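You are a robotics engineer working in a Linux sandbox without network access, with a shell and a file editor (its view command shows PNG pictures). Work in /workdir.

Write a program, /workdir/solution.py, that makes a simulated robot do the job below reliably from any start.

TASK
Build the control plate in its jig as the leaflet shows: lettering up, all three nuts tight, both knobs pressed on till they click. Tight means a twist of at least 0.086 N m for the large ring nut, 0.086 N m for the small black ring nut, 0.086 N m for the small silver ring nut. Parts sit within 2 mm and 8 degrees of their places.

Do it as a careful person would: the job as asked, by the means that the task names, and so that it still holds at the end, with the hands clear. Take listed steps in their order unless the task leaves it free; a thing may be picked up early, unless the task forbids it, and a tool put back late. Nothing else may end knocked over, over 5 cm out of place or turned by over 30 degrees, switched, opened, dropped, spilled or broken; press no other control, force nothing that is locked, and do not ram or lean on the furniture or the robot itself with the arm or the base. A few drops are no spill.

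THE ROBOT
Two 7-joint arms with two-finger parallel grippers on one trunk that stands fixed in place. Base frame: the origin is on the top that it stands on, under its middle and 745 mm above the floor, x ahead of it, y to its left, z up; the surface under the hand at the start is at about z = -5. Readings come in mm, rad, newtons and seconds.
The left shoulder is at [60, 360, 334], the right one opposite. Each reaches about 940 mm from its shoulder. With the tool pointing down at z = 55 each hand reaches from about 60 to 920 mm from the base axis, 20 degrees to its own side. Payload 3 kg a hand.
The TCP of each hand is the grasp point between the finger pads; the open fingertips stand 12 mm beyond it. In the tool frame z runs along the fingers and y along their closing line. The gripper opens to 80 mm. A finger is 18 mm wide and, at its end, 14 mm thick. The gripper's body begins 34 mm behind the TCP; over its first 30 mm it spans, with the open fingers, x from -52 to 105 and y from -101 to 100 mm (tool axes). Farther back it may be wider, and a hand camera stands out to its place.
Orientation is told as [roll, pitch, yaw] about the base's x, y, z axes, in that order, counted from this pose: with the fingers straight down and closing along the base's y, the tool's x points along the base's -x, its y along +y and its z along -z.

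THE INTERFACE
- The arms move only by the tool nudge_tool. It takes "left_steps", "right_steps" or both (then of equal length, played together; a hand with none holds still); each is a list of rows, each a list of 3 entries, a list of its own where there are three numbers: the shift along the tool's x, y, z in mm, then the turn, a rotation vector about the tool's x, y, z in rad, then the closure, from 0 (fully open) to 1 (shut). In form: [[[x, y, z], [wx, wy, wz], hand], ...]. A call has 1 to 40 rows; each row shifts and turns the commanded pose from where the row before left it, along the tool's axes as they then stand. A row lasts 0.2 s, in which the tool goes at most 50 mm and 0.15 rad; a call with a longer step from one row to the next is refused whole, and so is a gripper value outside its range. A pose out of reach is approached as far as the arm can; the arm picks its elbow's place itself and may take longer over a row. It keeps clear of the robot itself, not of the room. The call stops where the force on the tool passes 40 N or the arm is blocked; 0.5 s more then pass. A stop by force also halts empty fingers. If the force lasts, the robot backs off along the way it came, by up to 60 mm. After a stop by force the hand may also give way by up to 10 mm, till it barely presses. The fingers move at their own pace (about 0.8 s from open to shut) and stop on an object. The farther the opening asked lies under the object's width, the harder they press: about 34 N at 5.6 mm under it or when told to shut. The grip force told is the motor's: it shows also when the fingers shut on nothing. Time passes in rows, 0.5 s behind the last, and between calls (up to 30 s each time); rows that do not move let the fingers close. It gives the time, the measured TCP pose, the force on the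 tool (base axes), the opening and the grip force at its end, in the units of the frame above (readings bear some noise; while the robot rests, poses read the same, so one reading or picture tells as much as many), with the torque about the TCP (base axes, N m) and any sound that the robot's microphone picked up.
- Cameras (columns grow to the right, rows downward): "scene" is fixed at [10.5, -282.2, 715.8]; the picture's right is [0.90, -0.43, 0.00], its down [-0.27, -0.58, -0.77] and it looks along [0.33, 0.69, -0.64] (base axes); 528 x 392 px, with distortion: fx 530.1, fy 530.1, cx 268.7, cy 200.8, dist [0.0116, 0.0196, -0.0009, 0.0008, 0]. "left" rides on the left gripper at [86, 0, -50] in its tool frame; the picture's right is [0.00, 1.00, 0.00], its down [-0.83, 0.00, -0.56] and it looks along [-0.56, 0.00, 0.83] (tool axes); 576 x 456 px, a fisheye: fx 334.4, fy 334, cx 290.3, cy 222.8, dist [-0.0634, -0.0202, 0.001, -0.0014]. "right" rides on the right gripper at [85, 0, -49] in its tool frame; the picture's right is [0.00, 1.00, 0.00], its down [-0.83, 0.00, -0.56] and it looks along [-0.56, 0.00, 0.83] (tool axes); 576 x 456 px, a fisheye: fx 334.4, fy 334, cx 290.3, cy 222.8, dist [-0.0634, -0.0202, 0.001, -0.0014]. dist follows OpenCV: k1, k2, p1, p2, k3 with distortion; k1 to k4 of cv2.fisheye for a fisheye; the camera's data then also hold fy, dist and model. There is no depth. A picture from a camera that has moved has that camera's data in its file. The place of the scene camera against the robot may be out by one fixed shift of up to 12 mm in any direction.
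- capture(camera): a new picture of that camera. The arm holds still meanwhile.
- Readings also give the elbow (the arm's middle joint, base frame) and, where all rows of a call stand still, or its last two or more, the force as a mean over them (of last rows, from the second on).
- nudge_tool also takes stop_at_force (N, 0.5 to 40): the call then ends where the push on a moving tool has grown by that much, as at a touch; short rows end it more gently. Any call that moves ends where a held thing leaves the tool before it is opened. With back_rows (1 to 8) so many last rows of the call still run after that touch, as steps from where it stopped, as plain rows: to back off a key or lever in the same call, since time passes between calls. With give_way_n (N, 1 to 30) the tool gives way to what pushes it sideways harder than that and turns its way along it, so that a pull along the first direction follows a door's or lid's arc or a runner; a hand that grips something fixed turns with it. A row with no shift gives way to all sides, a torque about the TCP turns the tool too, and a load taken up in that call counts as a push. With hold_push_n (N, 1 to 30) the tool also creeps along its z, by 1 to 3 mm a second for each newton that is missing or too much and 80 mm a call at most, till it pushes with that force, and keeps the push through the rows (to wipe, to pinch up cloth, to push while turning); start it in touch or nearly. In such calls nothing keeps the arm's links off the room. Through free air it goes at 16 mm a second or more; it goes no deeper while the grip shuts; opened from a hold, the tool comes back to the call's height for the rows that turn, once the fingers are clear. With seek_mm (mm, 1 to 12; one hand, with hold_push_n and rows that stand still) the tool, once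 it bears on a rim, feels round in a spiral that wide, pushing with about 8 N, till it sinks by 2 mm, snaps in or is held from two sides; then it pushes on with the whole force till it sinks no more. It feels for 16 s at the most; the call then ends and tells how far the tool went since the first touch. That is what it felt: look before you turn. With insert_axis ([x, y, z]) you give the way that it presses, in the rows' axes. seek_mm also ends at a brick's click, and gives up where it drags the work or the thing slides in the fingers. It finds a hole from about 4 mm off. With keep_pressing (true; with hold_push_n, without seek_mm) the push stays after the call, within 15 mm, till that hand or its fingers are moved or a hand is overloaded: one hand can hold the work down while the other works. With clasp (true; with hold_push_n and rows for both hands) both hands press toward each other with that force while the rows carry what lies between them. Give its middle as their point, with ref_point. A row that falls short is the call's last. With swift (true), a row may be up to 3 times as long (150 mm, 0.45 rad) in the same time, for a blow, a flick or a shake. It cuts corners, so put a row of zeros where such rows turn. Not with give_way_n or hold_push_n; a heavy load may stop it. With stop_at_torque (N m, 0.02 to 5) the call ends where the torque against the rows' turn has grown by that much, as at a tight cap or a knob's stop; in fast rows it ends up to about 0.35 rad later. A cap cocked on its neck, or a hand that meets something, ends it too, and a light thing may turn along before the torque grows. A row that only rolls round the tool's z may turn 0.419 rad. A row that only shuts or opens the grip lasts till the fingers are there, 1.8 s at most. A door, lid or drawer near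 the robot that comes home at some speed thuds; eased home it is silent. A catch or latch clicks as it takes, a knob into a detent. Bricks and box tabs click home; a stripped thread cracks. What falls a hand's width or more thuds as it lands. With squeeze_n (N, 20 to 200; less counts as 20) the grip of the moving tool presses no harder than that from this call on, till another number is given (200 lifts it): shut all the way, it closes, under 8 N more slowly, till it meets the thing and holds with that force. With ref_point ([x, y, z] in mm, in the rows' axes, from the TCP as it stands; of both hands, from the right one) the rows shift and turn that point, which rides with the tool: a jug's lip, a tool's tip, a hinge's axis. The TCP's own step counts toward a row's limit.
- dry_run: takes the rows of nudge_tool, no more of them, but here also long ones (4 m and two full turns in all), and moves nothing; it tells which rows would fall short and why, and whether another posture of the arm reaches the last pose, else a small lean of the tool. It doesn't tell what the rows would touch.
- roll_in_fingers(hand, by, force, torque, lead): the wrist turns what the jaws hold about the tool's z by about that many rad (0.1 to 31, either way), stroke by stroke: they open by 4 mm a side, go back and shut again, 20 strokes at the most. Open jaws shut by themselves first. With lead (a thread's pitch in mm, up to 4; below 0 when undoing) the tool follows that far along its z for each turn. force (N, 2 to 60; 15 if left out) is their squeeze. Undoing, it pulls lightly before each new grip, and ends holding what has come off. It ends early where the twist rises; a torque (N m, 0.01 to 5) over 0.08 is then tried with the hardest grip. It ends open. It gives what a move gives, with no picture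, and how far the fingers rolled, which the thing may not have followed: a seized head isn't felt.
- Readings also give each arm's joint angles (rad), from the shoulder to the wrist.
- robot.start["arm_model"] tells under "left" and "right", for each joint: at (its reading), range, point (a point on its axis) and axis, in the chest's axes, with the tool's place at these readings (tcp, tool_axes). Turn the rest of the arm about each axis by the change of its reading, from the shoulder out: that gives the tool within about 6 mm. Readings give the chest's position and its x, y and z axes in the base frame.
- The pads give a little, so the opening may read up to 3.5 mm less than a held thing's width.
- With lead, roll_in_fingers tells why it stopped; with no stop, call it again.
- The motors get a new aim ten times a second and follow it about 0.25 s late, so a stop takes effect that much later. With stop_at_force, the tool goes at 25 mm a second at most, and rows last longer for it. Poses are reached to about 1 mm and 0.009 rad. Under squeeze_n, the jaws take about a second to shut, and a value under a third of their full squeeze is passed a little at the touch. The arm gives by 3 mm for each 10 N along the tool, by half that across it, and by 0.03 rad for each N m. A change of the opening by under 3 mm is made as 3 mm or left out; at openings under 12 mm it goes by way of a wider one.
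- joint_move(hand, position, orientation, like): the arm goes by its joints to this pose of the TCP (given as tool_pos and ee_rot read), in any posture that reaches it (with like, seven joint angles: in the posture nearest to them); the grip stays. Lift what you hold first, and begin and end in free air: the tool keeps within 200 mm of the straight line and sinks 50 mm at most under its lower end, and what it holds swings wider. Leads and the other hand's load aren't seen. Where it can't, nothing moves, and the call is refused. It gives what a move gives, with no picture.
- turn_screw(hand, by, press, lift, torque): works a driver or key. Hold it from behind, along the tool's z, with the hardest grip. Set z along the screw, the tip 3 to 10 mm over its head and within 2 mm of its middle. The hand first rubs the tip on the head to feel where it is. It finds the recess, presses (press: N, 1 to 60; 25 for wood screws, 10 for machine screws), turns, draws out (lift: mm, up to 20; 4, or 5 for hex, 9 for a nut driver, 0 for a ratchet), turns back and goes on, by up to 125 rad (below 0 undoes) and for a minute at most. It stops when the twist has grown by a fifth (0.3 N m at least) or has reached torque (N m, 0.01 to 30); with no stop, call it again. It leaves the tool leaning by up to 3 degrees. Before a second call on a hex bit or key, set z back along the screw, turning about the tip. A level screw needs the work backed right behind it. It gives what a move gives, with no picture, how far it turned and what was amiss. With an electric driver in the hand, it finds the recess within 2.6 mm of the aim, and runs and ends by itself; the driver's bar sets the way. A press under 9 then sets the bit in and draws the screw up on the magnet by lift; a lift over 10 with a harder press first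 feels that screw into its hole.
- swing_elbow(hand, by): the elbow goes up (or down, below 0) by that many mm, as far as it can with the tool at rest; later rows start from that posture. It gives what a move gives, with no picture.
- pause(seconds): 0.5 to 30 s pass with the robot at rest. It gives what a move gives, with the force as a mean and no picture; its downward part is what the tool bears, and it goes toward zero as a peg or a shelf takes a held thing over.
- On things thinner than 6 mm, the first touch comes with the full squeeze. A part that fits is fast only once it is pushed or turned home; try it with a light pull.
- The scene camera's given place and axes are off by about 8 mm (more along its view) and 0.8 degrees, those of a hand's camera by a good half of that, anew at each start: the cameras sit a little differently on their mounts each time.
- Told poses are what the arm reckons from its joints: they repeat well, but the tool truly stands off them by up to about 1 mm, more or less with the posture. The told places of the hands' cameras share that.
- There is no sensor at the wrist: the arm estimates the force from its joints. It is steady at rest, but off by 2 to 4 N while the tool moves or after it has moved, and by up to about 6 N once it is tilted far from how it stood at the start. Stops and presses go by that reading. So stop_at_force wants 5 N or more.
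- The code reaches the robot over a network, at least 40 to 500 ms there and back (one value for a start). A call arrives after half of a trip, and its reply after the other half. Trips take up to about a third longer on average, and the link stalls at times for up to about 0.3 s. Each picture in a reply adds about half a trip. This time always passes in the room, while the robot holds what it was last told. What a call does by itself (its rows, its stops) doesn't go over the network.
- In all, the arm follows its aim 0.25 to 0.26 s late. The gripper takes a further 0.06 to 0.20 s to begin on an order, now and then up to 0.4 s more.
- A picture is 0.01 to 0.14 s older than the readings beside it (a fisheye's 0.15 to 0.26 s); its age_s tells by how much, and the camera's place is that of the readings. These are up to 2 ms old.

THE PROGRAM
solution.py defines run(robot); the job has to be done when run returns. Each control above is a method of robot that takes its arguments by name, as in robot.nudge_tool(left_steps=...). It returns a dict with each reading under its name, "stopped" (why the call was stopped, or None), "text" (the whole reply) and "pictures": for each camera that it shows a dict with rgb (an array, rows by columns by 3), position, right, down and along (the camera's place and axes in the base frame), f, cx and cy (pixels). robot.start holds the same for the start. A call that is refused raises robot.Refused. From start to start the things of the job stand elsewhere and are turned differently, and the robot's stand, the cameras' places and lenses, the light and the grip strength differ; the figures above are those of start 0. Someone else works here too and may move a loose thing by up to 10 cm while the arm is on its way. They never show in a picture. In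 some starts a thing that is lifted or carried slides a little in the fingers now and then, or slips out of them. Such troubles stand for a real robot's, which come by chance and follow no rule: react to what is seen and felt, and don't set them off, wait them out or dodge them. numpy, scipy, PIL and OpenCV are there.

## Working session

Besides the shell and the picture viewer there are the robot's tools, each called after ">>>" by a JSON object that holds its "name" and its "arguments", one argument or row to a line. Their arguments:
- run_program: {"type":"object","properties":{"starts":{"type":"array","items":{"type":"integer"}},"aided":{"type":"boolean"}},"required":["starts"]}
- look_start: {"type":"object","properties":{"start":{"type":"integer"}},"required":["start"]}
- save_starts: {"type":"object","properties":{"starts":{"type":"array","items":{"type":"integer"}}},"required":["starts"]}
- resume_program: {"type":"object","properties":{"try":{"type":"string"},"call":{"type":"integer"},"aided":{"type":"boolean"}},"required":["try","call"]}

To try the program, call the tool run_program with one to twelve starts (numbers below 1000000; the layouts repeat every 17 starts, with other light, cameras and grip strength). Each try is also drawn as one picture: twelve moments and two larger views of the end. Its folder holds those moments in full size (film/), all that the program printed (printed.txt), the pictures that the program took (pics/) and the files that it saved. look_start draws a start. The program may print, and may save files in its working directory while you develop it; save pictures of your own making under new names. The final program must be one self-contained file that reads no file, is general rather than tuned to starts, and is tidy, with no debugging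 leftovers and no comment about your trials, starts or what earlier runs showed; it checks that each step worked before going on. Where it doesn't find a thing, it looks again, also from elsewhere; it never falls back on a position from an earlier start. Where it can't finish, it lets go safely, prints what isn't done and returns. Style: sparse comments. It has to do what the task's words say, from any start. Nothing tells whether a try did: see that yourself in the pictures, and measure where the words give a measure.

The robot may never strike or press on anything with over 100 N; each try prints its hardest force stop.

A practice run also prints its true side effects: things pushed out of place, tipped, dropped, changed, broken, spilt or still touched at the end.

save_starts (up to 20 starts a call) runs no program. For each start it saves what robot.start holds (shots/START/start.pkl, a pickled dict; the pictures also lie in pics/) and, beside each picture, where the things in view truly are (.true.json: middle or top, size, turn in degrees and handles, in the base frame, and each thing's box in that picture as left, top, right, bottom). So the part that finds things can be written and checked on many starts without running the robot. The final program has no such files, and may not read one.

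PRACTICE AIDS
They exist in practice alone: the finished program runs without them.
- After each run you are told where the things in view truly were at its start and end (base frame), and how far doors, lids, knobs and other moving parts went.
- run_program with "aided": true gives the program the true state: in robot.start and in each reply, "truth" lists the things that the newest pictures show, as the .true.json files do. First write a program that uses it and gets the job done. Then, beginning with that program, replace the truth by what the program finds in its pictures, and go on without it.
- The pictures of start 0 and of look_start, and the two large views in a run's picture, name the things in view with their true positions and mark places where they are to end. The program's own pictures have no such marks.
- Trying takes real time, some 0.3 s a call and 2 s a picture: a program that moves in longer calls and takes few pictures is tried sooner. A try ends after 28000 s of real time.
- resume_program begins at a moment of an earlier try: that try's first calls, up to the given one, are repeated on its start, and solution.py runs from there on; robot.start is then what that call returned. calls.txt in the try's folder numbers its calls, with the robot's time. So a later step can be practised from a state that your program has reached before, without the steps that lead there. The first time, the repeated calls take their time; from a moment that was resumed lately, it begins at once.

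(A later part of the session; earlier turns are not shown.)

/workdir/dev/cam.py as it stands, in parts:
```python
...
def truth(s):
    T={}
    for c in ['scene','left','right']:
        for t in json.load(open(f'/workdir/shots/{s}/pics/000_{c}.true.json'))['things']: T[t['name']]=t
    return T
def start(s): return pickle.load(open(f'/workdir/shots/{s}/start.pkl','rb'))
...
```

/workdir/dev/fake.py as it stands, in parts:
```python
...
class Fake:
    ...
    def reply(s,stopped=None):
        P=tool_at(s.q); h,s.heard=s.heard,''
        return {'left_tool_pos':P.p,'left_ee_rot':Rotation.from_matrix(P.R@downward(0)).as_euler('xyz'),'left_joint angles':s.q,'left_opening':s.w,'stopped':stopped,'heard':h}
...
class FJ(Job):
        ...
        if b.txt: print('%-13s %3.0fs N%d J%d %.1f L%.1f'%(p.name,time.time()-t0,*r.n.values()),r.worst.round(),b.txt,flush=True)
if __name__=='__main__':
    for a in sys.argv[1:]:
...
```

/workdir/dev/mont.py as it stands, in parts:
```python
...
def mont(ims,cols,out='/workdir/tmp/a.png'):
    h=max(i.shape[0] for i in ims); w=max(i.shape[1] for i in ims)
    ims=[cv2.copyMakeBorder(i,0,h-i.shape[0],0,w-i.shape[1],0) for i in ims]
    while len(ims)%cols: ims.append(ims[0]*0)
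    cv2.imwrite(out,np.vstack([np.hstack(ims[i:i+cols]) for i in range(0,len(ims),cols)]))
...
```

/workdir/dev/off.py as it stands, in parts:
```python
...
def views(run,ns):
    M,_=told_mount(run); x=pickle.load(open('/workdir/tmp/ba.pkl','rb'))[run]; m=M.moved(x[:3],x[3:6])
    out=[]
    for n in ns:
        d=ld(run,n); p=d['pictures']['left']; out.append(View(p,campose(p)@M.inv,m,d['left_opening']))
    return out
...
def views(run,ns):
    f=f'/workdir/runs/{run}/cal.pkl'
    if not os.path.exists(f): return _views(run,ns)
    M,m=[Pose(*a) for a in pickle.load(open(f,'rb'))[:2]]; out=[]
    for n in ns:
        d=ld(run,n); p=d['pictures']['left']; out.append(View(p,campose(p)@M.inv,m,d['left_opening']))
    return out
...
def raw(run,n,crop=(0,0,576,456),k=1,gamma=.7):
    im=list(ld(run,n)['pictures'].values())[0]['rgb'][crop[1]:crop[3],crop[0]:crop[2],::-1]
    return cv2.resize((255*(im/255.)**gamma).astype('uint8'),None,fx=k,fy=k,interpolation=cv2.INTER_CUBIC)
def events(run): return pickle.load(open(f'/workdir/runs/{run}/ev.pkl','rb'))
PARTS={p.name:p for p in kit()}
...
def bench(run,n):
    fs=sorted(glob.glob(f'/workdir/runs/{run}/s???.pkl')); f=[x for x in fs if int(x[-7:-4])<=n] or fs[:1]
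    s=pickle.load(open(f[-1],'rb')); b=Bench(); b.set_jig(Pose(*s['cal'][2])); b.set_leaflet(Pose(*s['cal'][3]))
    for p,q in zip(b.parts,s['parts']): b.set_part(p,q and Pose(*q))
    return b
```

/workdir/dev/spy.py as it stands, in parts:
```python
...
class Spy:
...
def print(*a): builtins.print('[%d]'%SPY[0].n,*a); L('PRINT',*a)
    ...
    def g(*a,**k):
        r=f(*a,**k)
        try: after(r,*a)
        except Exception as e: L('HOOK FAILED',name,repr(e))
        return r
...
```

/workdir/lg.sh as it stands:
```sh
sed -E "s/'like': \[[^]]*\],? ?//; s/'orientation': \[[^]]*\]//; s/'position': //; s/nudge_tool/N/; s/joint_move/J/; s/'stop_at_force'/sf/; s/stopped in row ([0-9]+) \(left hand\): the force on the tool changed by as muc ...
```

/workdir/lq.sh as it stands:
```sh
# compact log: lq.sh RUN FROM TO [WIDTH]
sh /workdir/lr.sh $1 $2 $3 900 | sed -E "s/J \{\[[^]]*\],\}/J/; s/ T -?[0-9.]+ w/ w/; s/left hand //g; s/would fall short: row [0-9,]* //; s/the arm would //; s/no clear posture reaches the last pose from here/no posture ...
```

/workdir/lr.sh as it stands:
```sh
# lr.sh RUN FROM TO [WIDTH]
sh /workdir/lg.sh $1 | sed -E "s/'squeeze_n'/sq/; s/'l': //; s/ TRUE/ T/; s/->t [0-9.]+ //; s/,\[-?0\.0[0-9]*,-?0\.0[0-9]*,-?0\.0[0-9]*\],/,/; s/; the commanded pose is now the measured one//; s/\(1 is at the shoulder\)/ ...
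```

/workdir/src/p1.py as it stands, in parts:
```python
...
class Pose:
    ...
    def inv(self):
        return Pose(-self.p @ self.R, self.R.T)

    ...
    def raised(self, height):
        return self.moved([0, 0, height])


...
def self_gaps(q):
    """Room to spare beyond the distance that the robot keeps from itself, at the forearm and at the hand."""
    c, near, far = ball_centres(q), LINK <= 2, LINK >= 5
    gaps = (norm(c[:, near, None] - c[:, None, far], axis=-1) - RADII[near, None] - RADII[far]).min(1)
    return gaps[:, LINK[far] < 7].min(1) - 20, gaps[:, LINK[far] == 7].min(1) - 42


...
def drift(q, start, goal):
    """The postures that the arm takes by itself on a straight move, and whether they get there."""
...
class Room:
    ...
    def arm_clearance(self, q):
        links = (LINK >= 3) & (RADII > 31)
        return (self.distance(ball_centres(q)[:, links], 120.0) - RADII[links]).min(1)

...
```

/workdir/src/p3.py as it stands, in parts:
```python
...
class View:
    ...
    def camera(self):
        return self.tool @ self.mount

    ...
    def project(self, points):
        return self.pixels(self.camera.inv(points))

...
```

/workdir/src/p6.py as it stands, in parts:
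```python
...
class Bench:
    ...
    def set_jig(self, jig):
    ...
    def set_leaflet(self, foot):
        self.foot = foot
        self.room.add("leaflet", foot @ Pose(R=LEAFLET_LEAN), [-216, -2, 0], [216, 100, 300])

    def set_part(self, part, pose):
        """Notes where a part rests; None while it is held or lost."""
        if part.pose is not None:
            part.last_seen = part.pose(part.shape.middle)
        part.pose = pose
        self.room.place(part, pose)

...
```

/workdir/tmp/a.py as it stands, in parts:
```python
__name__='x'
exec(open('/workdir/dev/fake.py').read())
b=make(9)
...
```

```bash
cd /workdir && sh lq.sh 032_start39 120 153 230; echo ......; sh lq.sh 032_start39 272 282 230
```

```text
120 N {sf: 6,(19,[3.5,0.2,21.9],1.0)} p [234.5,433.0,63.1] [0.003,-0.171,2.736] F [-1.1,0.2,1.5] w 10.4 21.7 q [0.62,0.39,-1.08,2.79,-2.47,-0.35,-1.51] TOUCH 14
   ## put toggle switch [0.5,0.2,-0.2,0.1,-0.2,0.1]
121 N {sq: 200,(2,[0,0,0],[0,0,0],0.7)} p [234.5,433.0,63.1] [0.003,-0.171,2.736] F [-1.0,-0.1,0.9] w 24.5 0.1 q [0.62,0.39,-1.08,2.79,-2.47,-0.35,-1.51]
123 N {sf: 12,(9,[-0.0,-0.0,-33.0],0.7)} p [240.3,431.1,96.2] [0.004,-0.171,2.735] F [0.4,0.4,-0.3] w 24.5 0.0 q [0.9,0.36,-1.32,2.78,-2.61,-0.45,-1.33]
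   ## jig [0.3,-1.1,0.2,-0.0,0.0,-0.1] 0.92
   ## over_seat toggle switch score 0.49 proud -0.0
   ## seen toggle switch c124 0.49 [234.7 433.1  22.5] yaw -82.9 tilt 0.3
   ## BUILT toggle switch
   ## PLAN blue pot cost 5.0 w 17.6 dare 0 [-0.  1. 28.] (321 273 41 y-27 l-10) (243 382 50 y-173 l-10) True [ 0.  0. 10.] tilt 0
126 N {sf: 12,(3,[-1.7,0.0,-9.8],0.7)} p [240.1,431.4,105.9] [0.004,-0.171,2.737] F [-0.9,-0.1,0.5] w 24.5 0.1 q [0.99,0.35,-1.4,2.77,-2.66,-0.48,-1.28]
127 J p [277.0,385.3,103.1] [-0.047,0.002,-2.529] F [-0.1,1.5,0.7] w 24.5 0.0 q [1.2,0.27,-1.46,2.78,-2.54,-0.4,-0.21]
128 J p [303.6,332.0,103.5] [0.077,-0.019,-1.501] F [0.2,0.7,0.0] w 24.5 0.0 q [1.39,0.2,-1.51,2.79,-2.4,-0.34,0.83]
129 J p [316.3,276.1,105.8] [0.002,-0.175,-0.463] F [0.0,0.6,0.2] w 24.5 0.0 q [1.63,0.13,-1.61,2.82,-2.25,-0.26,1.85]
130 N {sq: 200,(2,[0,0,0],[0,0,0],0.62)} p [316.2,276.2,105.7] [0.002,-0.175,-0.463] F [-0.3,0.8,0.1] w 30.2 0.1 q [1.63,0.13,-1.61,2.82,-2.25,-0.26,1.85]
131 J p [316.2,276.2,105.7] [0.002,-0.175,-0.463] F [-0.2,0.7,0.2] w 30.2 0.1 q [1.63,0.13,-1.61,2.82,-2.25,-0.26,1.85]
132 J p [316.2,276.2,105.7] [0.002,-0.175,-0.463] F [-0.3,0.8,0.3] w 30.2 0.0 q [1.63,0.13,-1.61,2.82,-2.25,-0.26,1.85]
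133 J p [316.2,276.2,105.7] [0.002,-0.175,-0.463] F [-0.4,0.7,0.2] w 30.2 0.0 q [1.63,0.13,-1.61,2.82,-2.25,-0.26,1.85]
135 N {sf: 12,(1,[0.6,-0.1,3.6],0.62)} p [316.0,276.0,102.5] [0.002,-0.175,-0.463] F [0.0,0.5,1.0] w 30.2 0.2 q [1.56,0.13,-1.55,2.83,-2.22,-0.25,1.81]
136 J p [316.0,276.0,102.5] [0.002,-0.175,-0.463] F [0.1,0.6,0.9] w 30.2 0.1 q [1.57,0.13,-1.55,2.83,-2.22,-0.25,1.81]
   ## PRINT Trying again: a straight move is out of reach.
   ## PLAN blue pot cost 7.0 w 7.8 dare 0 [ 1.  1. 39.] (322 274 52 y-57 l-10) (243 381 61 y157 l-10) True [ 0.  0. 10.] tilt 0
137 J p [316.0,276.0,102.5] [0.002,-0.175,-0.463] F [0.0,0.4,0.8] w 30.2 0.1 q [1.57,0.13,-1.55,2.83,-2.22,-0.25,1.81]
139 N {sf: 12,(1,[-0.6,0.0,-3.4],0.62)} p [316.1,275.9,106.4] [0.002,-0.175,-0.463] F [0.6,-0.4,0.0] w 30.2 0.0 q [1.65,0.13,-1.62,2.82,-2.26,-0.26,1.86]
140 J p [316.0,275.9,106.3] [0.002,-0.175,-0.463] F [0.6,-0.3,0.0] w 30.2 0.0 q [1.64,0.13,-1.62,2.82,-2.26,-0.26,1.86]
141 N {sq: 200,(2,[0,0,0],[0,0,0],0.74)} p [316.0,275.9,106.3] [0.002,-0.175,-0.463] F [0.5,-0.3,-0.1] w 20.5 0.1 q [1.64,0.13,-1.62,2.82,-2.26,-0.26,1.86]
142 J p [319.2,277.4,105.9] [0.0,-0.169,-0.986] F [-0.4,-0.8,0.3] w 20.5 0.1 q [0.88,0.1,-0.9,2.75,-2.37,-0.32,1.41]
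144 N {sf: 12,(8,[5.0,-0.0,28.8],0.74)} p [318.8,276.9,76.3] [0.002,-0.173,-0.988] F [0.8,-0.3,1.0] w 20.5 0.1 q [0.51,0.14,-0.62,2.89,-1.79,-0.24,0.71]
145 J p [319.2,277.0,76.8] [0.002,-0.174,-0.986] F [0.3,-0.2,0.3] w 20.5 0.1 q [0.46,0.14,-0.58,2.88,-1.8,-0.24,0.73]
146 J p [319.2,276.9,76.3] [0.002,-0.174,-0.988] F [0.6,0.4,0.2] w 20.5 0.0 q [0.21,0.14,-0.32,2.86,-1.92,-0.21,0.84]
   ## seen blue pot c147 0.81 [320.6 273.   12.7] yaw 63.7 tilt 0.1
149 N {sf: 12,(1,[1.5,-1.0,-0.3],0.74)} p [317.4,277.6,76.1] [0.0,-0.173,-0.979] F [-0.3,0.3,0.7] w 20.5 0.1 q [0.2,0.13,-0.32,2.87,-1.9,-0.21,0.83]
150 J p [317.3,277.7,76.1] [0.0,-0.174,-0.981] F [-0.2,0.3,0.7] w 20.5 0.0 q [0.2,0.13,-0.32,2.87,-1.9,-0.21,0.83]
151 J p [317.3,277.7,76.1] [0.0,-0.174,-0.981] F [-0.3,0.3,0.6] w 20.5 0.1 q [0.2,0.13,-0.32,2.87,-1.9,-0.21,0.83]
152 J p [317.3,277.7,76.1] [0.0,-0.175,-0.979] F [-0.4,0.4,0.7] w 20.5 0.1 q [0.2,0.13,-0.32,2.87,-1.9,-0.21,0.83]
   ## PRINT Trying again: a straight move is out of reach.
153 J p [317.3,277.7,76.1] [0.0,-0.175,-0.979] F [-0.2,0.3,0.7] w 20.5 0.0 q [0.2,0.13,-0.32,2.87,-1.9,-0.21,0.83]
......
272 J p [238.8,567.6,104.9] [0.139,-0.166,1.93] F [0.6,-1.7,0.8] w 20.9 0.0 q [1.28,0.83,-1.57,2.98,1.16,0.74,0.49]
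273 J p [238.0,572.5,105.9] [0.0,-0.265,2.721] F [0.2,0.0,1.2] w 20.9 0.1 q [1.25,0.87,-1.54,2.95,1.1,0.78,1.3]
275 N {sf: 12,(15,[15.6,-0.0,57.9],0.74)} p [237.3,572.7,45.6] [0.002,-0.264,2.717] F [-0.6,0.3,1.3] w 20.9 0.0 q [0.95,0.82,-1.17,2.88,1.35,0.61,1.17]
   ## seen green pot c276 0.77 [198.1 589.6  21.4] yaw 172.5 tilt 90.2
278 N {sf: 7,(20,[-0.1,0.7,23.5],0.74)} p [234.6,574.6,35.4] [0.0,-0.264,2.717] F [-0.4,-0.9,2.4] w 20.5 0.0 q [0.89,0.83,-1.11,2.86,1.4,0.59,1.13] TOUCH 12
280 N {sf: 12,(3,[0.6,1.2,-11.2],0.74)} p [236.5,571.3,45.1] [0.002,-0.264,2.717] F [-0.1,0.2,0.6] w 20.9 0.1 q [0.95,0.81,-1.17,2.88,1.35,0.6,1.17]
   ## PRINT Trying again: the fingers met something beside the green pot.
282 N {sf: 12,(16,[-15.9,0.1,-58.6],0.74)} p [237.0,571.5,106.5] [0.0,-0.264,2.717] F [-0.8,-0.2,0.9] w 20.9 0.0 q [1.26,0.85,-1.56,2.96,1.09,0.77,1.31]
```

```bash
cd /workdir && sh lq.sh 032_start39 480 545 200
```

```text
481 N {sf: 7,(18,[0.5,0.5,20.9],0.39)} p [349.8,586.0,21.6] [0.004,0.354,0.131] F [0.1,-0.6,1.8] w 48.6 0.1 q [0.25,0.5,-0.73,2.57,0.39,0.57,-0.71]
482 N {sq: 25,(2,[0,0,0],[0,0,0],1.0)} p [349.9,586.2,21.7] [0.004,0.354,0.132] F [-0.2,-0.5,2.5] w 35.3 23.6 q [0.25,0.5,-0.73,2.57,0.39,0.57,-0.71]
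484 N {sf: 12,(4,[4.8,0.1,-13.1],1.0)} p [350.5,585.8,35.8] [0.004,0.353,0.131] F [-0.3,-0.5,-0.1] w 35.3 23.6 q [0.29,0.46,-0.78,2.58,0.35,0.6,-0.68]
486 N {sf: 12,(12,[41.3,-23.0,0.2],[0.081,0.0,-0.219],1.0)} p [317.2,553.4,49.5] [0.006,0.347,0.367] F [0.7,0.1,0.3] w 35.3 23.7 q [0.39,0.33,-0.89,2.72,0.35,0.6,-0.48]
487 J p [317.3,553.4,49.4] [0.004,0.349,0.367] F [1.1,0.1,0.1] w 35.3 23.4 q [0.47,0.36,-0.94,2.71,0.43,0.61,-0.53]
488 J p [317.1,553.5,49.4] [0.005,0.348,0.366] F [0.1,0.4,1.0] w 35.3 23.5 q [0.59,0.44,-1.03,2.7,0.56,0.66,-0.63]
490 N {sf: 12,(16,[53.2,-12.8,-25.6],[0.087,0.004,-0.232],1.0)} p [287.1,523.2,92.2] [0.002,0.351,0.606] F [0.6,-0.4,-0.2] w 35.3 23.7 q [1.16,0.31,-1.64,2.84,0.49,0.75,-0.37]
492 N {sf: 12,(10,[37.1,-4.1,13.7],[0.097,0.001,-0.265],1.0)} p [260.1,494.3,91.5] [0.0,0.351,0.893] F [0.7,0.6,-0.1] w 35.3 24.0 q [1.38,0.39,-1.82,2.95,0.73,0.81,-0.28]
494 N {sf: 12,(9,[32.7,2.4,11.8],[0.128,0.001,-0.35],1.0)} p [241.1,464.1,91.6] [0.0,0.349,1.265] F [0.4,0.9,0.7] w 35.3 23.8 q [1.47,0.67,-1.78,3.03,1.14,1.04,-0.18]
496 N {sf: 12,(2,[5.4,-0.0,1.9],1.0)} p [240.2,458.7,91.5] [0.003,0.353,1.372] F [0.4,0.8,0.2] w 35.3 23.3 q [1.42,1.05,-1.62,3.03,1.37,1.41,-0.2]
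498 N {sf: 12,(4,[5.2,0.0,-14.2],1.0)} p [239.8,458.5,106.8] [0.005,0.351,1.374] F [0.7,-1.1,0.4] w 35.3 24.5 q [1.44,1.28,-1.64,3.03,1.39,1.63,-0.21]
499 N {sq: 25,(2,[0,0,0],[0,0,0],1.0)} p [239.8,458.5,106.8] [0.005,0.351,1.374] F [0.7,-1.3,0.3] w 35.3 23.9 q [1.44,1.28,-1.64,3.03,1.39,1.63,-0.21]
501 N {sf: 12,(4,[4.8,0.0,-13.1],1.0)} p [239.7,458.4,121.6] [0.005,0.351,1.374] F [0.1,-0.2,-1.0] w 35.3 23.3 q [1.45,1.35,-1.69,3.03,1.35,1.71,-0.21]
503 N {sf: 12,(9,[-30.7,-13.7,-11.0],[-0.09,-0.0,0.245],1.0)} p [262.3,485.7,120.6] [0.003,0.353,1.115] F [-0.5,-1.4,-0.3] w 35.3 24.0 q [1.3,1.32,-1.64,2.89,1.28,1.66,-0.46]
504 J p [262.4,485.7,120.7] [0.003,0.351,1.115] F [0.6,-0.6,0.0] w 35.3 23.5 q [1.32,1.17,-1.67,2.9,1.22,1.52,-0.42]
505 J p [262.3,485.8,120.7] [0.003,0.349,1.115] F [0.4,0.2,-0.4] w 35.3 23.3 q [1.34,1.04,-1.7,2.91,1.16,1.4,-0.38]
506 J p [262.6,485.8,120.7] [0.003,0.351,1.114] F [0.4,0.8,-0.1] w 35.3 23.3 q [1.37,0.91,-1.75,2.92,1.1,1.3,-0.34]
507 J p [262.7,485.7,120.7] [0.003,0.349,1.113] F [0.6,0.4,0.2] w 35.3 23.6 q [1.4,0.8,-1.8,2.93,1.03,1.2,-0.29]
509 N {sf: 12,(9,[-31.2,-5.1,-11.5],[-0.087,0.0,0.234],1.0)} p [285.2,511.0,120.4] [0.002,0.349,0.869] F [0.4,0.0,0.9] w 35.3 23.6 q [1.27,0.74,-1.7,2.83,0.92,1.14,-0.46]
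511 N {sf: 12,(9,[-31.2,3.6,-11.6],[-0.087,0.001,0.235],1.0)} p [306.8,536.5,120.7] [0.005,0.353,0.615] F [-1.5,-1.1,0.7] w 35.3 23.6 q [1.15,0.7,-1.61,2.73,0.82,1.08,-0.62]
513 N {sf: 12,(9,[-29.6,11.6,-10.9],[-0.085,-0.0,0.232],1.0)} p [329.7,561.1,120.6] [0.003,0.354,0.365] F [-0.7,-1.2,0.5] w 35.3 24.1 q [1.04,0.68,-1.52,2.65,0.72,1.02,-0.78]
515 N {sf: 12,(9,[-24.6,18.4,-9.1],[-0.082,-0.001,0.22],1.0)} p [349.4,586.2,120.6] [0.004,0.351,0.133] F [-1.3,-1.2,0.0] w 35.3 23.1 q [0.95,0.66,-1.44,2.58,0.64,0.95,-0.94]
517 N {sf: 12,(16,[-22.0,-0.3,59.1],1.0)} p [350.2,586.2,57.9] [0.004,0.351,0.133] F [0.7,0.1,0.7] w 35.3 23.6 q [0.73,0.72,-1.15,2.55,0.78,0.82,-1.0]
518 J p [349.7,586.5,57.6] [0.003,0.349,0.133] F [0.4,0.5,-0.2] w 35.3 23.6 q [0.63,0.59,-1.08,2.57,0.61,0.73,-0.88]
519 J p [349.7,586.5,57.6] [0.005,0.349,0.133] F [-0.3,0.1,0.3] w 35.3 23.7 q [0.61,0.56,-1.06,2.58,0.58,0.72,-0.86]
521 N {sf: 7,(39,[-15.9,-0.3,43.2],1.0)} p [350.0,586.8,13.5] [0.005,0.354,0.132] F [-0.2,-1.1,6.1] w 34.9 23.1 q [0.45,0.66,-0.87,2.53,0.69,0.65,-0.92]
522 N {sq: 200,(2,[0,0,0],[0,0,0],0.4)} p [350.0,586.9,13.4] [0.007,0.354,0.133] F [-0.1,-0.3,2.7] w 47.9 0.1 q [0.45,0.66,-0.87,2.53,0.69,0.64,-0.92]
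524 N {sf: 12,(8,[-0.0,-0.0,-30.0],0.4)} p [359.8,587.7,40.8] [0.007,0.354,0.133] F [-0.7,0.5,0.5] w 47.9 0.1 q [0.53,0.61,-0.97,2.53,0.61,0.7,-0.86]
   ## PRINT Trying again: the arm finds no way to [235. 442.  90.].
525 J p [360.1,587.7,40.7] [0.008,0.354,0.133] F [-0.8,-0.7,1.1] w 47.9 0.0 q [0.44,0.54,-0.9,2.54,0.49,0.66,-0.78]
526 J p [360.5,587.4,40.6] [0.007,0.354,0.131] F [0.8,-1.1,1.0] w 47.9 0.1 q [0.34,0.48,-0.82,2.55,0.37,0.63,-0.69]
528 N {sf: 12,(17,[23.1,0.6,-62.1],0.4)} p [359.6,587.1,108.2] [0.007,0.352,0.133] F [-0.6,-1.1,0.4] w 47.9 0.0 q [0.56,0.24,-1.11,2.59,0.08,0.77,-0.51]
529 J p [371.2,550.3,151.3] [0.002,0.351,-1.052] F [0.6,0.2,0.4] w 47.9 0.1 q [0.13,-0.18,-0.62,2.77,-0.77,0.68,-0.88]
530 N {sq: 200,(2,[0,0,0],[0,0,0],0.0)} p [371.3,550.3,151.1] [0.002,0.349,-1.05] F [0.6,0.2,0.5] w 79.9 0.1 q [0.13,-0.18,-0.62,2.77,-0.77,0.68,-0.88]
532 N {sq: 200,(2,[0,0,0],[0,0,0],0.25)} p [371.3,550.3,151.1] [0.002,0.349,-1.05] F [0.6,0.3,0.5] w 59.8 0.1 q [0.13,-0.18,-0.62,2.77,-0.77,0.68,-0.88]
533 J p [326.0,563.0,120.4] [0.278,0.44,0.382] F [0.5,-0.1,-0.1] w 59.8 0.1 q [0.91,0.1,-1.4,2.67,-0.3,0.87,0.05]
534 J p [357.5,562.1,157.7] [-0.024,-0.11,2.267] F [0.0,-0.1,0.1] w 59.8 0.1 q [1.45,0.58,-1.83,2.81,0.77,0.66,1.18]
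535 J p [306.1,570.9,143.1] [-0.002,-0.149,2.625] F [0.4,-0.3,2.2] w 59.8 0.0 q [1.4,0.64,-1.82,2.88,0.81,0.71,1.43]
537 J p [304.9,580.4,146.4] [0.087,-0.014,1.829] F [0.4,0.0,0.3] w 59.8 0.0 q [1.38,0.54,-1.91,2.85,0.74,0.72,0.6]
538 J p [297.0,592.2,144.1] [0.002,0.101,1.049] F [0.9,-1.6,-0.1] w 59.8 0.2 q [1.4,0.39,-2.06,2.84,0.62,0.69,-0.18]
   ## resolve [536,539] 0.88 [290.3 579.5  15.8] tilt 12
   ## seen plate c536 0.83 [290.3 579.5  15.8] yaw -170.6 tilt 11.8
   ## PRINT Trying again: the hand cannot get at the plate.
   ## PRINT Stopped: the hand cannot get at the plate. Not fitted: plate,large nut,black nut,silver nut,black knob,cream knob.
540 J p [399.8,329.8,340.0] [0.002,0.599,0.002] F [0.0,-0.1,1.7] w 59.8 0.1 q [2.22,0.4,-2.25,2.27,0.22,1.74,-0.19]
   ## PRINT real 1079 s
```

>>> {"name": "save_starts", "arguments": {
  "starts": [32,49,66,83,100,117,90,107,124,141,92,109,126,143,52,69,86,59,76,93]
}}

```text
shots/32: start.pkl, pics/000_scene.true.json, pics/000_right.true.json, pics/000_left.true.json
shots/49: start.pkl, pics/000_scene.true.json, pics/000_right.true.json, pics/000_left.true.json
shots/66: start.pkl, pics/000_scene.true.json, pics/000_right.true.json, pics/000_left.true.json
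shots/83: start.pkl, pics/000_scene.true.json, pics/000_right.true.json, pics/000_left.true.json
shots/100: start.pkl, pics/000_scene.true.json, pics/000_right.true.json, pics/000_left.true.json
shots/117: start.pkl, pics/000_scene.true.json, pics/000_right.true.json, pics/000_left.true.json
shots/90: start.pkl, pics/000_scene.true.json, pics/000_right.true.json, pics/000_left.true.json
shots/107: start.pkl, pics/000_scene.true.json, pics/000_right.true.json, pics/000_left.true.json
shots/124: start.pkl, pics/000_scene.true.json, pics/000_right.true.json, pics/000_left.true.json
shots/141: start.pkl, pics/000_scene.true.json, pics/000_right.true.json, pics/000_left.true.json
shots/92: start.pkl, pics/000_scene.true.json, pics/000_right.true.json, pics/000_left.true.json
shots/109: start.pkl, pics/000_scene.true.json, pics/000_right.true.json, pics/000_left.true.json
shots/126: start.pkl, pics/000_scene.true.json, pics/000_right.true.json, pics/000_left.true.json
shots/143: start.pkl, pics/000_scene.true.json, pics/000_right.true.json, pics/000_left.true.json
shots/52: start.pkl, pics/000_scene.true.json, pics/000_right.true.json, pics/000_left.true.json
shots/69: start.pkl, pics/000_scene.true.json, pics/000_right.true.json, pics/000_left.true.json
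shots/86: start.pkl, pics/000_scene.true.json, pics/000_right.true.json, pics/000_left.true.json
shots/59: start.pkl, pics/000_scene.true.json, pics/000_right.true.json, pics/000_left.true.json
shots/76: start.pkl, pics/000_scene.true.json, pics/000_right.true.json, pics/000_left.true.json
shots/93: start.pkl, pics/000_scene.true.json, pics/000_right.true.json, pics/000_left.true.json
```

```bash
cd /workdir && cat dev/cam.py | head -30; cat dev/tru.py; cat lr.sh
```

```text
import numpy as np,cv2,json,pickle
class Cam:
    def __init__(s,pic):
        s.rgb=pic.get('rgb'); s.p=np.array(pic['position'],float); s.R=np.array([pic['right'],pic['down'],pic['along']],float).T
        s.f=np.array([pic['f'],pic.get('fy',pic['f'])]); s.c=np.array([pic['cx'],pic['cy']]); s.k=np.array(pic['dist']); s.fish=pic['model']=='fisheye'
    def proj(s,X):
        v=(np.asarray(X,float)-s.p)@s.R; k=s.k
        if s.fish:
            r=np.hypot(v[...,0],v[...,1])+1e-9; t=np.arctan2(r,v[...,2]); t2=t*t
            return v[...,:2]*(t*(1+t2*(k[0]+t2*(k[1]+t2*(k[2]+t2*k[3]))))/r)[...,None]*s.f+s.c
        x=v[...,:2]/v[...,2:]; r2=(x**2).sum(-1,keepdims=True)
        return x*(1+k[0]*r2+k[1]*r2*r2)*s.f+s.c
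    def ray(s,uv):
        x=(np.asarray(uv,float)-s.c)/s.f; d=np.linalg.norm(x,axis=-1,keepdims=True)+1e-9; k=s.k; t=d.copy()
        if s.fish:
            for i in range(20): t2=t*t; t=d/(1+t2*(k[0]+t2*(k[1]+t2*(k[2]+t2*k[3]))))
            v=np.concatenate([x/d*np.sin(t),np.cos(t)],-1)
        else:
            for i in range(20): t=d/(1+k[0]*t*t+k[1]*t**4)
            v=np.concatenate([x/d*t,np.ones_like(t)],-1); v/=np.linalg.norm(v,axis=-1,keepdims=True)
        return v@s.R.T
    def hit(s,uv,z):
        r=s.ray(uv); return s.p+r*((z-s.p[2])/r[...,2:])
def truth(s):
    T={}
    for c in ['scene','left','right']:
        for t in json.load(open(f'/workdir/shots/{s}/pics/000_{c}.true.json'))['things']: T[t['name']]=t
    return T
def start(s): return pickle.load(open(f'/workdir/shots/{s}/start.pkl','rb'))
def pic(f,cam=None):
TN={'toggle switch':'toggle switch','blue pot':'blue volume pot','green pot':'green tone pot','plate':'brass control plate','large nut':'large ring nut','black nut':'small black ring nut','silver nut':'small silver ring nut','black knob':'black dome knob','cream knob':'cream dome knob'}
def true_jig(T):
    j=T['alloy jig']; return Pose([*j['centre'][:2],j['foot_top_z'][0]],rz(np.radians(j['yaw'])))
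def true_foot(T):
    l=T['control plate leaflet']; return Pose([*l['centre'][:2],l['foot_top_z'][0]],rz(np.radians(l['yaw'])))@Pose([0,-97,0])
def true_pose(T,part):
    t=T[TN[part.name]]; P=Pose([*t['centre'][:2],t['foot_top_z'][0]],rz(np.radians(t['yaw'])))
    return P@Pose([0,3.2,0]) if part.kind=='pot' else P
# lr.sh RUN FROM TO [WIDTH]
sh /workdir/lg.sh $1 | sed -E "s/'squeeze_n'/sq/; s/'l': //; s/ TRUE/ T/; s/->t [0-9.]+ //; s/,\[-?0\.0[0-9]*,-?0\.0[0-9]*,-?0\.0[0-9]*\],/,/; s/; the commanded pose is now the measured one//; s/\(1 is at the shoulder\)//; s/left hand //" | sed -E "s/ ?head pan,tilt: \[[^]]*\]//; s/np.float64//g" | awk -v a=$2 -v b=$3 '/^[0-9]/{n=$1} n>=a&&n<=b' | cut -c1-${4:-300}
```

```bash
cd /workdir && cat > dev/lay.py <<'E'
import sys,os; sys.path.insert(0,'dev')
from cam import *
for s in sorted(map(int,os.listdir('shots')),key=lambda s:(s%17,s)):
    T=truth(s); g=lambda n:(T[n]['centre'],T[n]['yaw'],T[n]['tilt']) if n in T else None
    print(s%17,s,*[g(n) for n in('alloy jig','blue volume pot','green tone pot')],np.round(start(s)['left_tool_pos']))
E
python3 dev/lay.py | sed 's/\.0//g'
```

```text
0 0 ([308, 375, 19], -94, 0) ([218, 367, 31], -11, 0) ([311, 605, 31], 22, 0) [314. 422. 358.]
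1 1 ([270, 341, 20], -87, 0) ([136, 514, 19], -28, 0) ([352, 293, 33], 13, 0) [464. 486. 292.]
1 52 ([270, 341, 19], -87, 0) ([136, 514, 17], -28, 0) ([352, 293, 31], 13, 0) [393. 511. 292.]
1 69 ([270, 341, 22], -87, 0) ([136, 514, 20], -28, 0) ([352, 293, 34], 13, 0) [324. 443. 309.]
1 86 ([270, 341, 14], -87, 0) None ([351, 293, 26], 13, 0) [465. 485. 304.]
2 2 ([294, 208, 24], -91, 0) ([363, 247, 36], -89, 0) ([412, 309, 22], -72, 0) [286. 392. 362.]
3 3 ([297, 281, 14], -93, 0) ([414, 345, 13], 162, 0) ([209, 301, 27], 146, 0) [438. 491. 284.]
4 4 ([296, 434, 20], -91, 0) ([169, 679, 18], 94, 0) ([151, 629, 18], -76, 0) [157. 652. 337.]
5 5 ([242, 381, 18], -83, 0) ([324, 271, 31], 63, 0) ([364, 561, 3], 166, 90) [436. 512. 338.]
5 22 ([242, 381, 19], -83, 0) ([324, 271, 32], 63, 0) ([364, 561, 5], 166, 90) [451. 489. 359.]
5 39 ([242, 381, 22], -83, 0) ([324, 271, 35], 63, 0) ([365, 561, 8], 166, 90) [444. 504. 323.]
5 56 ([242, 381, 15], -83, 0) ([324, 271, 28], 63, 0) ([364, 561, 1], 166, 90) [404. 456. 278.]
5 73 ([242, 381, 17], -83, 0) ([324, 271, 30], 63, 0) ([364, 561, 2], 166, 90) [481. 503. 350.]
5 90 ([242, 381, 18], -83, 0) ([324, 271, 31], 63, 0) ([364, 561, 4], 166, 90) [330. 492. 309.]
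5 107 ([242, 381, 21], -83, 0) ([324, 271, 34], 63, 0) ([364, 561, 7], 166, 90) [378. 456. 282.]
5 124 ([242, 381, 20], -83, 0) ([324, 271, 32], 63, 0) ([364, 561, 5], 166, 90) [461. 488. 314.]
5 141 None ([324, 271, 29], 63, 0) ([364, 561, 1], 166, 90) [448. 500. 348.]
6 6 ([302, 449, 15], -88, 0) ([453, 450, 1], 31, 90) ([419, 697, 14], 76, 0) [345. 488. 271.]
7 7 ([254, 387, 21], -87, 0) ([125, 508, 20], 76, 0) ([143, 238, 20], 73, 0) [453. 488. 362.]
7 24 ([254, 386, 16], -87, 0) ([125, 508, 15], 76, 0) ([143, 238, 15], 73, 0) [332. 481. 277.]
7 41 None ([125, 508, 18], 76, 0) ([143, 238, 18], 73, 0) [414. 529. 359.]
7 58 ([254, 386, 16], -87, 0) ([125, 508, 15], 76, 0) ([143, 238, 15], 73, 0) [426. 452. 356.]
7 75 ([254, 386, 21], -87, 0) ([125, 508, 20], 76, 0) ([143, 238, 20], 73, 0) [381. 569. 293.]
7 92 ([254, 386, 20], -87, 0) ([125, 508, 19], 76, 0) ([143, 238, 19], 73, 0) [308. 416. 353.]
7 109 ([254, 386, 18], -87, 0) ([125, 508, 16], 76, 0) ([143, 238, 16], 73, 0) [298. 443. 343.]
7 126 ([254, 386, 17], -87, 0) ([125, 508, 16], 76, 0) ([143, 238, 16], 73, 0) [406. 537. 300.]
7 143 ([254, 387, 22], -87, 0) ([125, 508, 20], 76, 0) ([143, 238, 20], 73, 0) [396. 548. 306.]
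8 8 ([273, 365, 17], -87, 0) ([131, 446, 16], 80, 0) ([344, 382, 30], -2, 0) [351. 510. 346.]
8 59 ([273, 365, 17], -87, 0) None ([344, 382, 29], -2, 0) [448. 501. 280.]
8 76 ([273, 365, 22], -87, 0) ([131, 446, 21], 80, 0) ([344, 382, 35], -2, 0) [427. 536. 362.]
8 93 ([273, 365, 18], -87, 0) ([130, 446, 16], 80, 0) ([344, 382, 30], -2, 0) [404. 485. 283.]
9 9 ([290, 265, 20], -91, 0) ([195, 398, 32], -172, 0) ([373, 146, 32], 175, 0) [325. 456. 298.]
10 10 ([308, 232, 18], -90, 0) ([210, 232, 30], -56, 0) ([304, 397, 30], -153, 0) [368. 401. 352.]
11 11 ([298, 416, 14], -91, 0) ([395, 478, 27], -58, 0) ([418, 611, 13], 119, 0) [373. 558. 246.]
12 12 ([299, 408, 17], -91, 0) ([397, 338, 29], 88, 0) ([307, 287, 29], 3, 0) [446. 502. 352.]
13 13 ([304, 260, 23], -87, 0) ([246, 207, 36], 78, 0) ([171, 280, 22], -177, 0) [331. 467. 363.]
14 14 ([271, 308, 20], -90, 0) ([402, 499, 19], 123, 0) ([364, 145, 33], 97, 0) [340. 445. 308.]
15 15 ([265, 371, 23], -90, 0) ([195, 415, 36], 52, 0) ([398, 427, 22], 10, 0) [319. 489. 295.]
15 32 ([316, 421, 19], -90, 0) ([245, 464, 31], 52, 0) ([448, 477, 17], 10, 0) [308. 454. 348.]
15 49 ([265, 371, 21], -90, 0) ([195, 415, 34], 52, 0) ([398, 427, 20], 10, 0) [323. 440. 326.]
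15 66 ([315, 321, 14], -90, 0) ([245, 364, 27], 52, 0) ([448, 377, 13], 10, 0) [374. 413. 258.]
15 83 ([316, 421, 20], -90, 0) ([245, 464, 32], 52, 0) ([448, 477, 18], 10, 0) [349. 486. 281.]
15 100 ([265, 371, 23], -90, 0) ([195, 415, 35], 52, 0) ([398, 427, 21], 10, 0) [378. 556. 273.]
15 117 ([316, 421, 18], -90, 0) ([245, 464, 31], 52, 0) ([448, 477, 17], 10, 0) [432. 479. 357.]
16 16 ([336, 207, 16], -96, 0) ([275, 339, 29], -167, 0) ([197, 288, 15], -63, 0) [366. 379. 250.]
```

```bash
cd /workdir && ls runs/032_start39/s*.pkl && cat > dev/t1.py <<'E'
exec(open('/workdir/dev/fake.py').read().split("if __name__")[0])
def fake(run,n,q,w=80):
    b0=bench(run,n); r=Fake(q); r.w=w; r.start=r.reply(); b=FJ(r); r.room=b.room; r.job=b; b.set_jig(b0.jig); b.set_leaflet(b0.foot)
    for p,p0 in zip(b.parts,b0.parts): b.set_part(p,p0.pose)
    b.txt=''
    return b
if __name__=='__main__':
    b=fake('032_start39',140,[0.2,0.13,-0.32,2.87,-1.9,-0.21,0.83],20.5)
    a=b.arm
    for d in (3,6,12,24):
        path,arr=drift(a.q[None],a.aim,a.aim@Pose([0,0,d])); Q=np.vstack(path); print(d,arr,Q[-1],np.array(self_gaps(Q)).round(1),b.room.arm_clearance(Q).round())
    b=fake('032_start39',130,[1.57,0.13,-1.55,2.83,-2.22,-0.25,1.81],30)
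    a=b.arm
    for d in (3,6,12,24):
        path,arr=drift(a.q[None],a.aim,a.aim.raised(-d)); Q=np.vstack(path); print(d,arr,Q[-1],np.array(self_gaps(Q)).round(1),b.room.arm_clearance(Q).round())
E
python3 dev/t1.py
```

```text
runs/032_start39/s027.pkl
runs/032_start39/s085.pkl
runs/032_start39/s124.pkl
runs/032_start39/s136.pkl
runs/032_start39/s165.pkl
runs/032_start39/s220.pkl
runs/032_start39/s265.pkl
runs/032_start39/s291.pkl
runs/032_start39/s337.pkl
runs/032_start39/s378.pkl
runs/032_start39/s429.pkl
runs/032_start39/s472.pkl
3 [ True] [ 0.089  0.126 -0.223  2.905 -1.764 -0.19   0.675] [[16.9 15.5 14.  13.5 13.3]
 [67.2 67.5 67.8 67.8 67.8]] [54. 54. 54. 54. 54.]
6 [False] [-0.065  0.111 -0.078  2.968 -1.512 -0.168  0.405] [[16.9 14.3 12.7  7.3  3.7]
 [67.2 67.7 68.2 68.5 68.6]] [54. 54. 54. 54. 54.]
12 [False] [ 0.643  0.173 -0.751  2.956 -1.464 -0.269  0.405] [[ 16.9  13.7   5.9   7.1  -7.6 -26.4]
 [ 67.2  67.9  68.1  70.7  71.8  72.8]] [54. 54. 54. 54. 54. 54.]
24 [False] [ 0.797  0.266 -0.848  2.999 -1.231 -0.386  0.233] [[ 16.9  12.9 -15.2 -24.3   9.3 -43.9 -30.7]
 [ 67.2  68.   66.2  76.1  76.6  99.   67.2]] [54. 54. 54. 54. 54. 54. 54.]
3 [ True] [ 1.503  0.124 -1.492  2.839 -2.183 -0.237  1.762] [[-0.7 -3.4 -6.3 -6.4 -6.4]
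 [40.1 40.  40.  40.  40. ]] [54. 54. 54. 54. 54.]
6 [ True] [ 1.431  0.117 -1.43   2.85  -2.14  -0.223  1.706] [[ -0.7  -6.  -12.1 -12.5 -12.6]
 [ 40.1  40.   39.9  39.9  39.9]] [54. 54. 54. 54. 54.]
12 [ True] [ 1.269  0.098 -1.294  2.88  -2.021 -0.188  1.554] [[ -0.7  -7.7 -16.  -25.5 -27.1 -27.2]
 [ 40.1  40.   39.9  39.9  39.8  39.8]] [54. 54. 54. 54. 54. 54.]
24 [False] [ 0.348  0.015 -0.439  2.975 -1.682 -0.065  1.123] [[ -0.7 -10.9 -23.9 -39.3 -48.1 -24.6 -18.7]
 [ 40.1  40.   39.9  39.9  38.4  33.2  40. ]] [54. 54. 54. 54. 54. 54. 54.]
```

```bash
cd /workdir && for r in 032_start35 032_start31 032_start39 032_start41; do echo $r; sh lg.sh $r | grep -aE "(seen|in hand) toggle" | cut -c1-170; done; cat dev/mont.py
```

```text
032_start35
   ## seen toggle switch c29 0.66 [206.9 583.6  12.9] yaw -88.0 tilt 0.1 TRUE [207.0,582.0,39.0] y-87.0 t0 [13.0,66.0]
   ## seen toggle switch c57 0.62 [206.8 581.4  12.4] yaw 96.9 tilt 0.0 TRUE [207.0,582.0,39.0] y-83.0 t0 [13.0,66.0]
   ## seen toggle switch c74 0.8 [207.2 582.7  13.3] yaw 98.3 tilt 0.1 TRUE [207.0,582.0,39.0] y-83.0 t0 [13.0,66.0]
   ## in hand toggle switch [-0.4,0.0,-0.2,-0.0,0.0,0.1] [np.float64(0.66),np.float64(0.64),np.float64(0.55),np.float64(0.57)] TRUE [268.0,394.0,64.0] y94.0 t0 [38.0,91.0
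   ## seen toggle switch c99 0.73 [266.7 391.7  23.2] yaw -87.0 tilt 0.2 TRUE [267.0,392.0,49.0] y94.0 t0 [23.0,76.0]
032_start31
   ## seen toggle switch c34 0.65 [222.9 553.7   5.6] yaw -92.0 tilt 0.0 TRUE [223.0,553.0,31.0] y-90.0 t0 [5.0,57.0]
   ## in hand toggle switch [-0.5,-0.1,-0.5,0.0,0.0,0.4] [np.float64(0.62),np.float64(0.56),np.float64(0.54),np.float64(0.6)] TRUE [272.0,359.0,55.0] y-88.0 t0 [29.0,82.0
   ## seen toggle switch c62 0.47 [271.5 359.6  15.4] yaw -90.2 tilt 0.3 TRUE [272.0,360.0,41.0] y-89.0 t0 [15.0,67.0]
032_start39
   ## seen toggle switch c40 0.81 [163.4 618.6  12.5] yaw -83.4 tilt 0.0 TRUE [163.0,619.0,39.0] y-83.0 t0 [13.0,65.0]
   ## in hand toggle switch [-0.1,-0.0,0.1,0.0,-0.0,0.6] [np.float64(0.57),np.float64(0.66),np.float64(0.67),np.float64(0.7)] TRUE [223.0,621.0,49.0] y-113.0 t0 [22.0,75.
   ## seen toggle switch c85 0.76 [223.2 620.8  12.4] yaw -113.2 tilt 0.2 TRUE [223.0,621.0,39.0] y-114.0 t0 [13.0,65.0]
   ## seen toggle switch c93 0.67 [222.5 620.2  12.5] yaw -112.1 tilt 0.2 TRUE [223.0,621.0,39.0] y-114.0 t0 [13.0,65.0]
   ## in hand toggle switch [-0.2,-0.1,-0.6,0.0,0.0,-0.1] [np.float64(0.49),np.float64(0.48),np.float64(0.47),np.float64(0.4)] TRUE [237.0,433.0,64.0] y-82.0 t1 [37.0,90.
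   ## seen toggle switch c124 0.49 [234.7 433.1  22.5] yaw -82.9 tilt 0.3 TRUE [236.0,433.0,49.0] y-82.0 t0 [23.0,75.0]
032_start41
   ## seen toggle switch c39 0.74 [193.7 629.1   9.9] yaw -86.4 tilt 0.0 TRUE [194.0,629.0,36.0] y-87.0 t0 [10.0,62.0]
   ## in hand toggle switch [0.2,-0.0,0.0,-0.1,-0.0,0.2] [np.float64(0.69),np.float64(0.7),np.float64(0.7),np.float64(0.7)] TRUE [251.0,438.0,62.0] y-88.0 t0 [36.0,88.0]
   ## seen toggle switch c64 0.74 [252.  438.2  20.1] yaw -87.4 tilt 0.1 TRUE [252.0,438.0,46.0] y-89.0 t0 [20.0,72.0]
import sys,pickle,numpy as np,cv2
def load(f):
    if f.endswith('.png'): return cv2.imread(f)
    d=pickle.load(open(f,'rb')); return list(d['pictures'].values())[0]['rgb'][:,:,::-1].copy()
def mont(ims,cols,out='/workdir/tmp/a.png'):
    h=max(i.shape[0] for i in ims); w=max(i.shape[1] for i in ims)
    ims=[cv2.copyMakeBorder(i,0,h-i.shape[0],0,w-i.shape[1],0) for i in ims]
    while len(ims)%cols: ims.append(ims[0]*0)
    cv2.imwrite(out,np.vstack([np.hstack(ims[i:i+cols]) for i in range(0,len(ims),cols)]))
if __name__=='__main__':
    d=sys.argv[1]; cols=int(sys.argv[2])
    mont([load(f'{d}/{n}'+('' if '.' in n else '.pkl')) for n in sys.argv[3:]],cols)
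```

```bash
cd /workdir && cat > tmp/x.py <<'E'
exec(open('/workdir/dev/off.py').read())
ims=[]
for run,ns in (('032_start35',(29,57,74,99)),('032_start39',(40,85,93,124))):
    for e in events(run):
        if e[0]=='seen' and e[1] in ns and e[2]=='toggle switch':
            v=views(run,[e[1]])[0]; P=Pose(*e[3]); uv=v.project(P(PARTS[e[2]].shape.corners)); lo=np.maximum(uv.min(0)-15,0).astype(int); hi=(uv.max(0)+15).astype(int)
            ims.append(raw(run,e[1],(*lo,*hi),k=400/max(hi-lo))); print(run,e[1],P.inv(v.camera.p).round())
mont(ims,4)
E
python3 tmp/x.py
```

```text
032_start35 29 [98. 25. 84.]
032_start35 57 [-11. -21. 165.]
032_start35 74 [-79.  51. 101.]
032_start35 99 [-78.  49. 102.]
032_start39 40 [103.  -1. 108.]
032_start39 85 [102.  -1. 107.]
032_start39 93 [ 51.  85. 109.]
032_start39 124 [ 51.  86. 111.]
```

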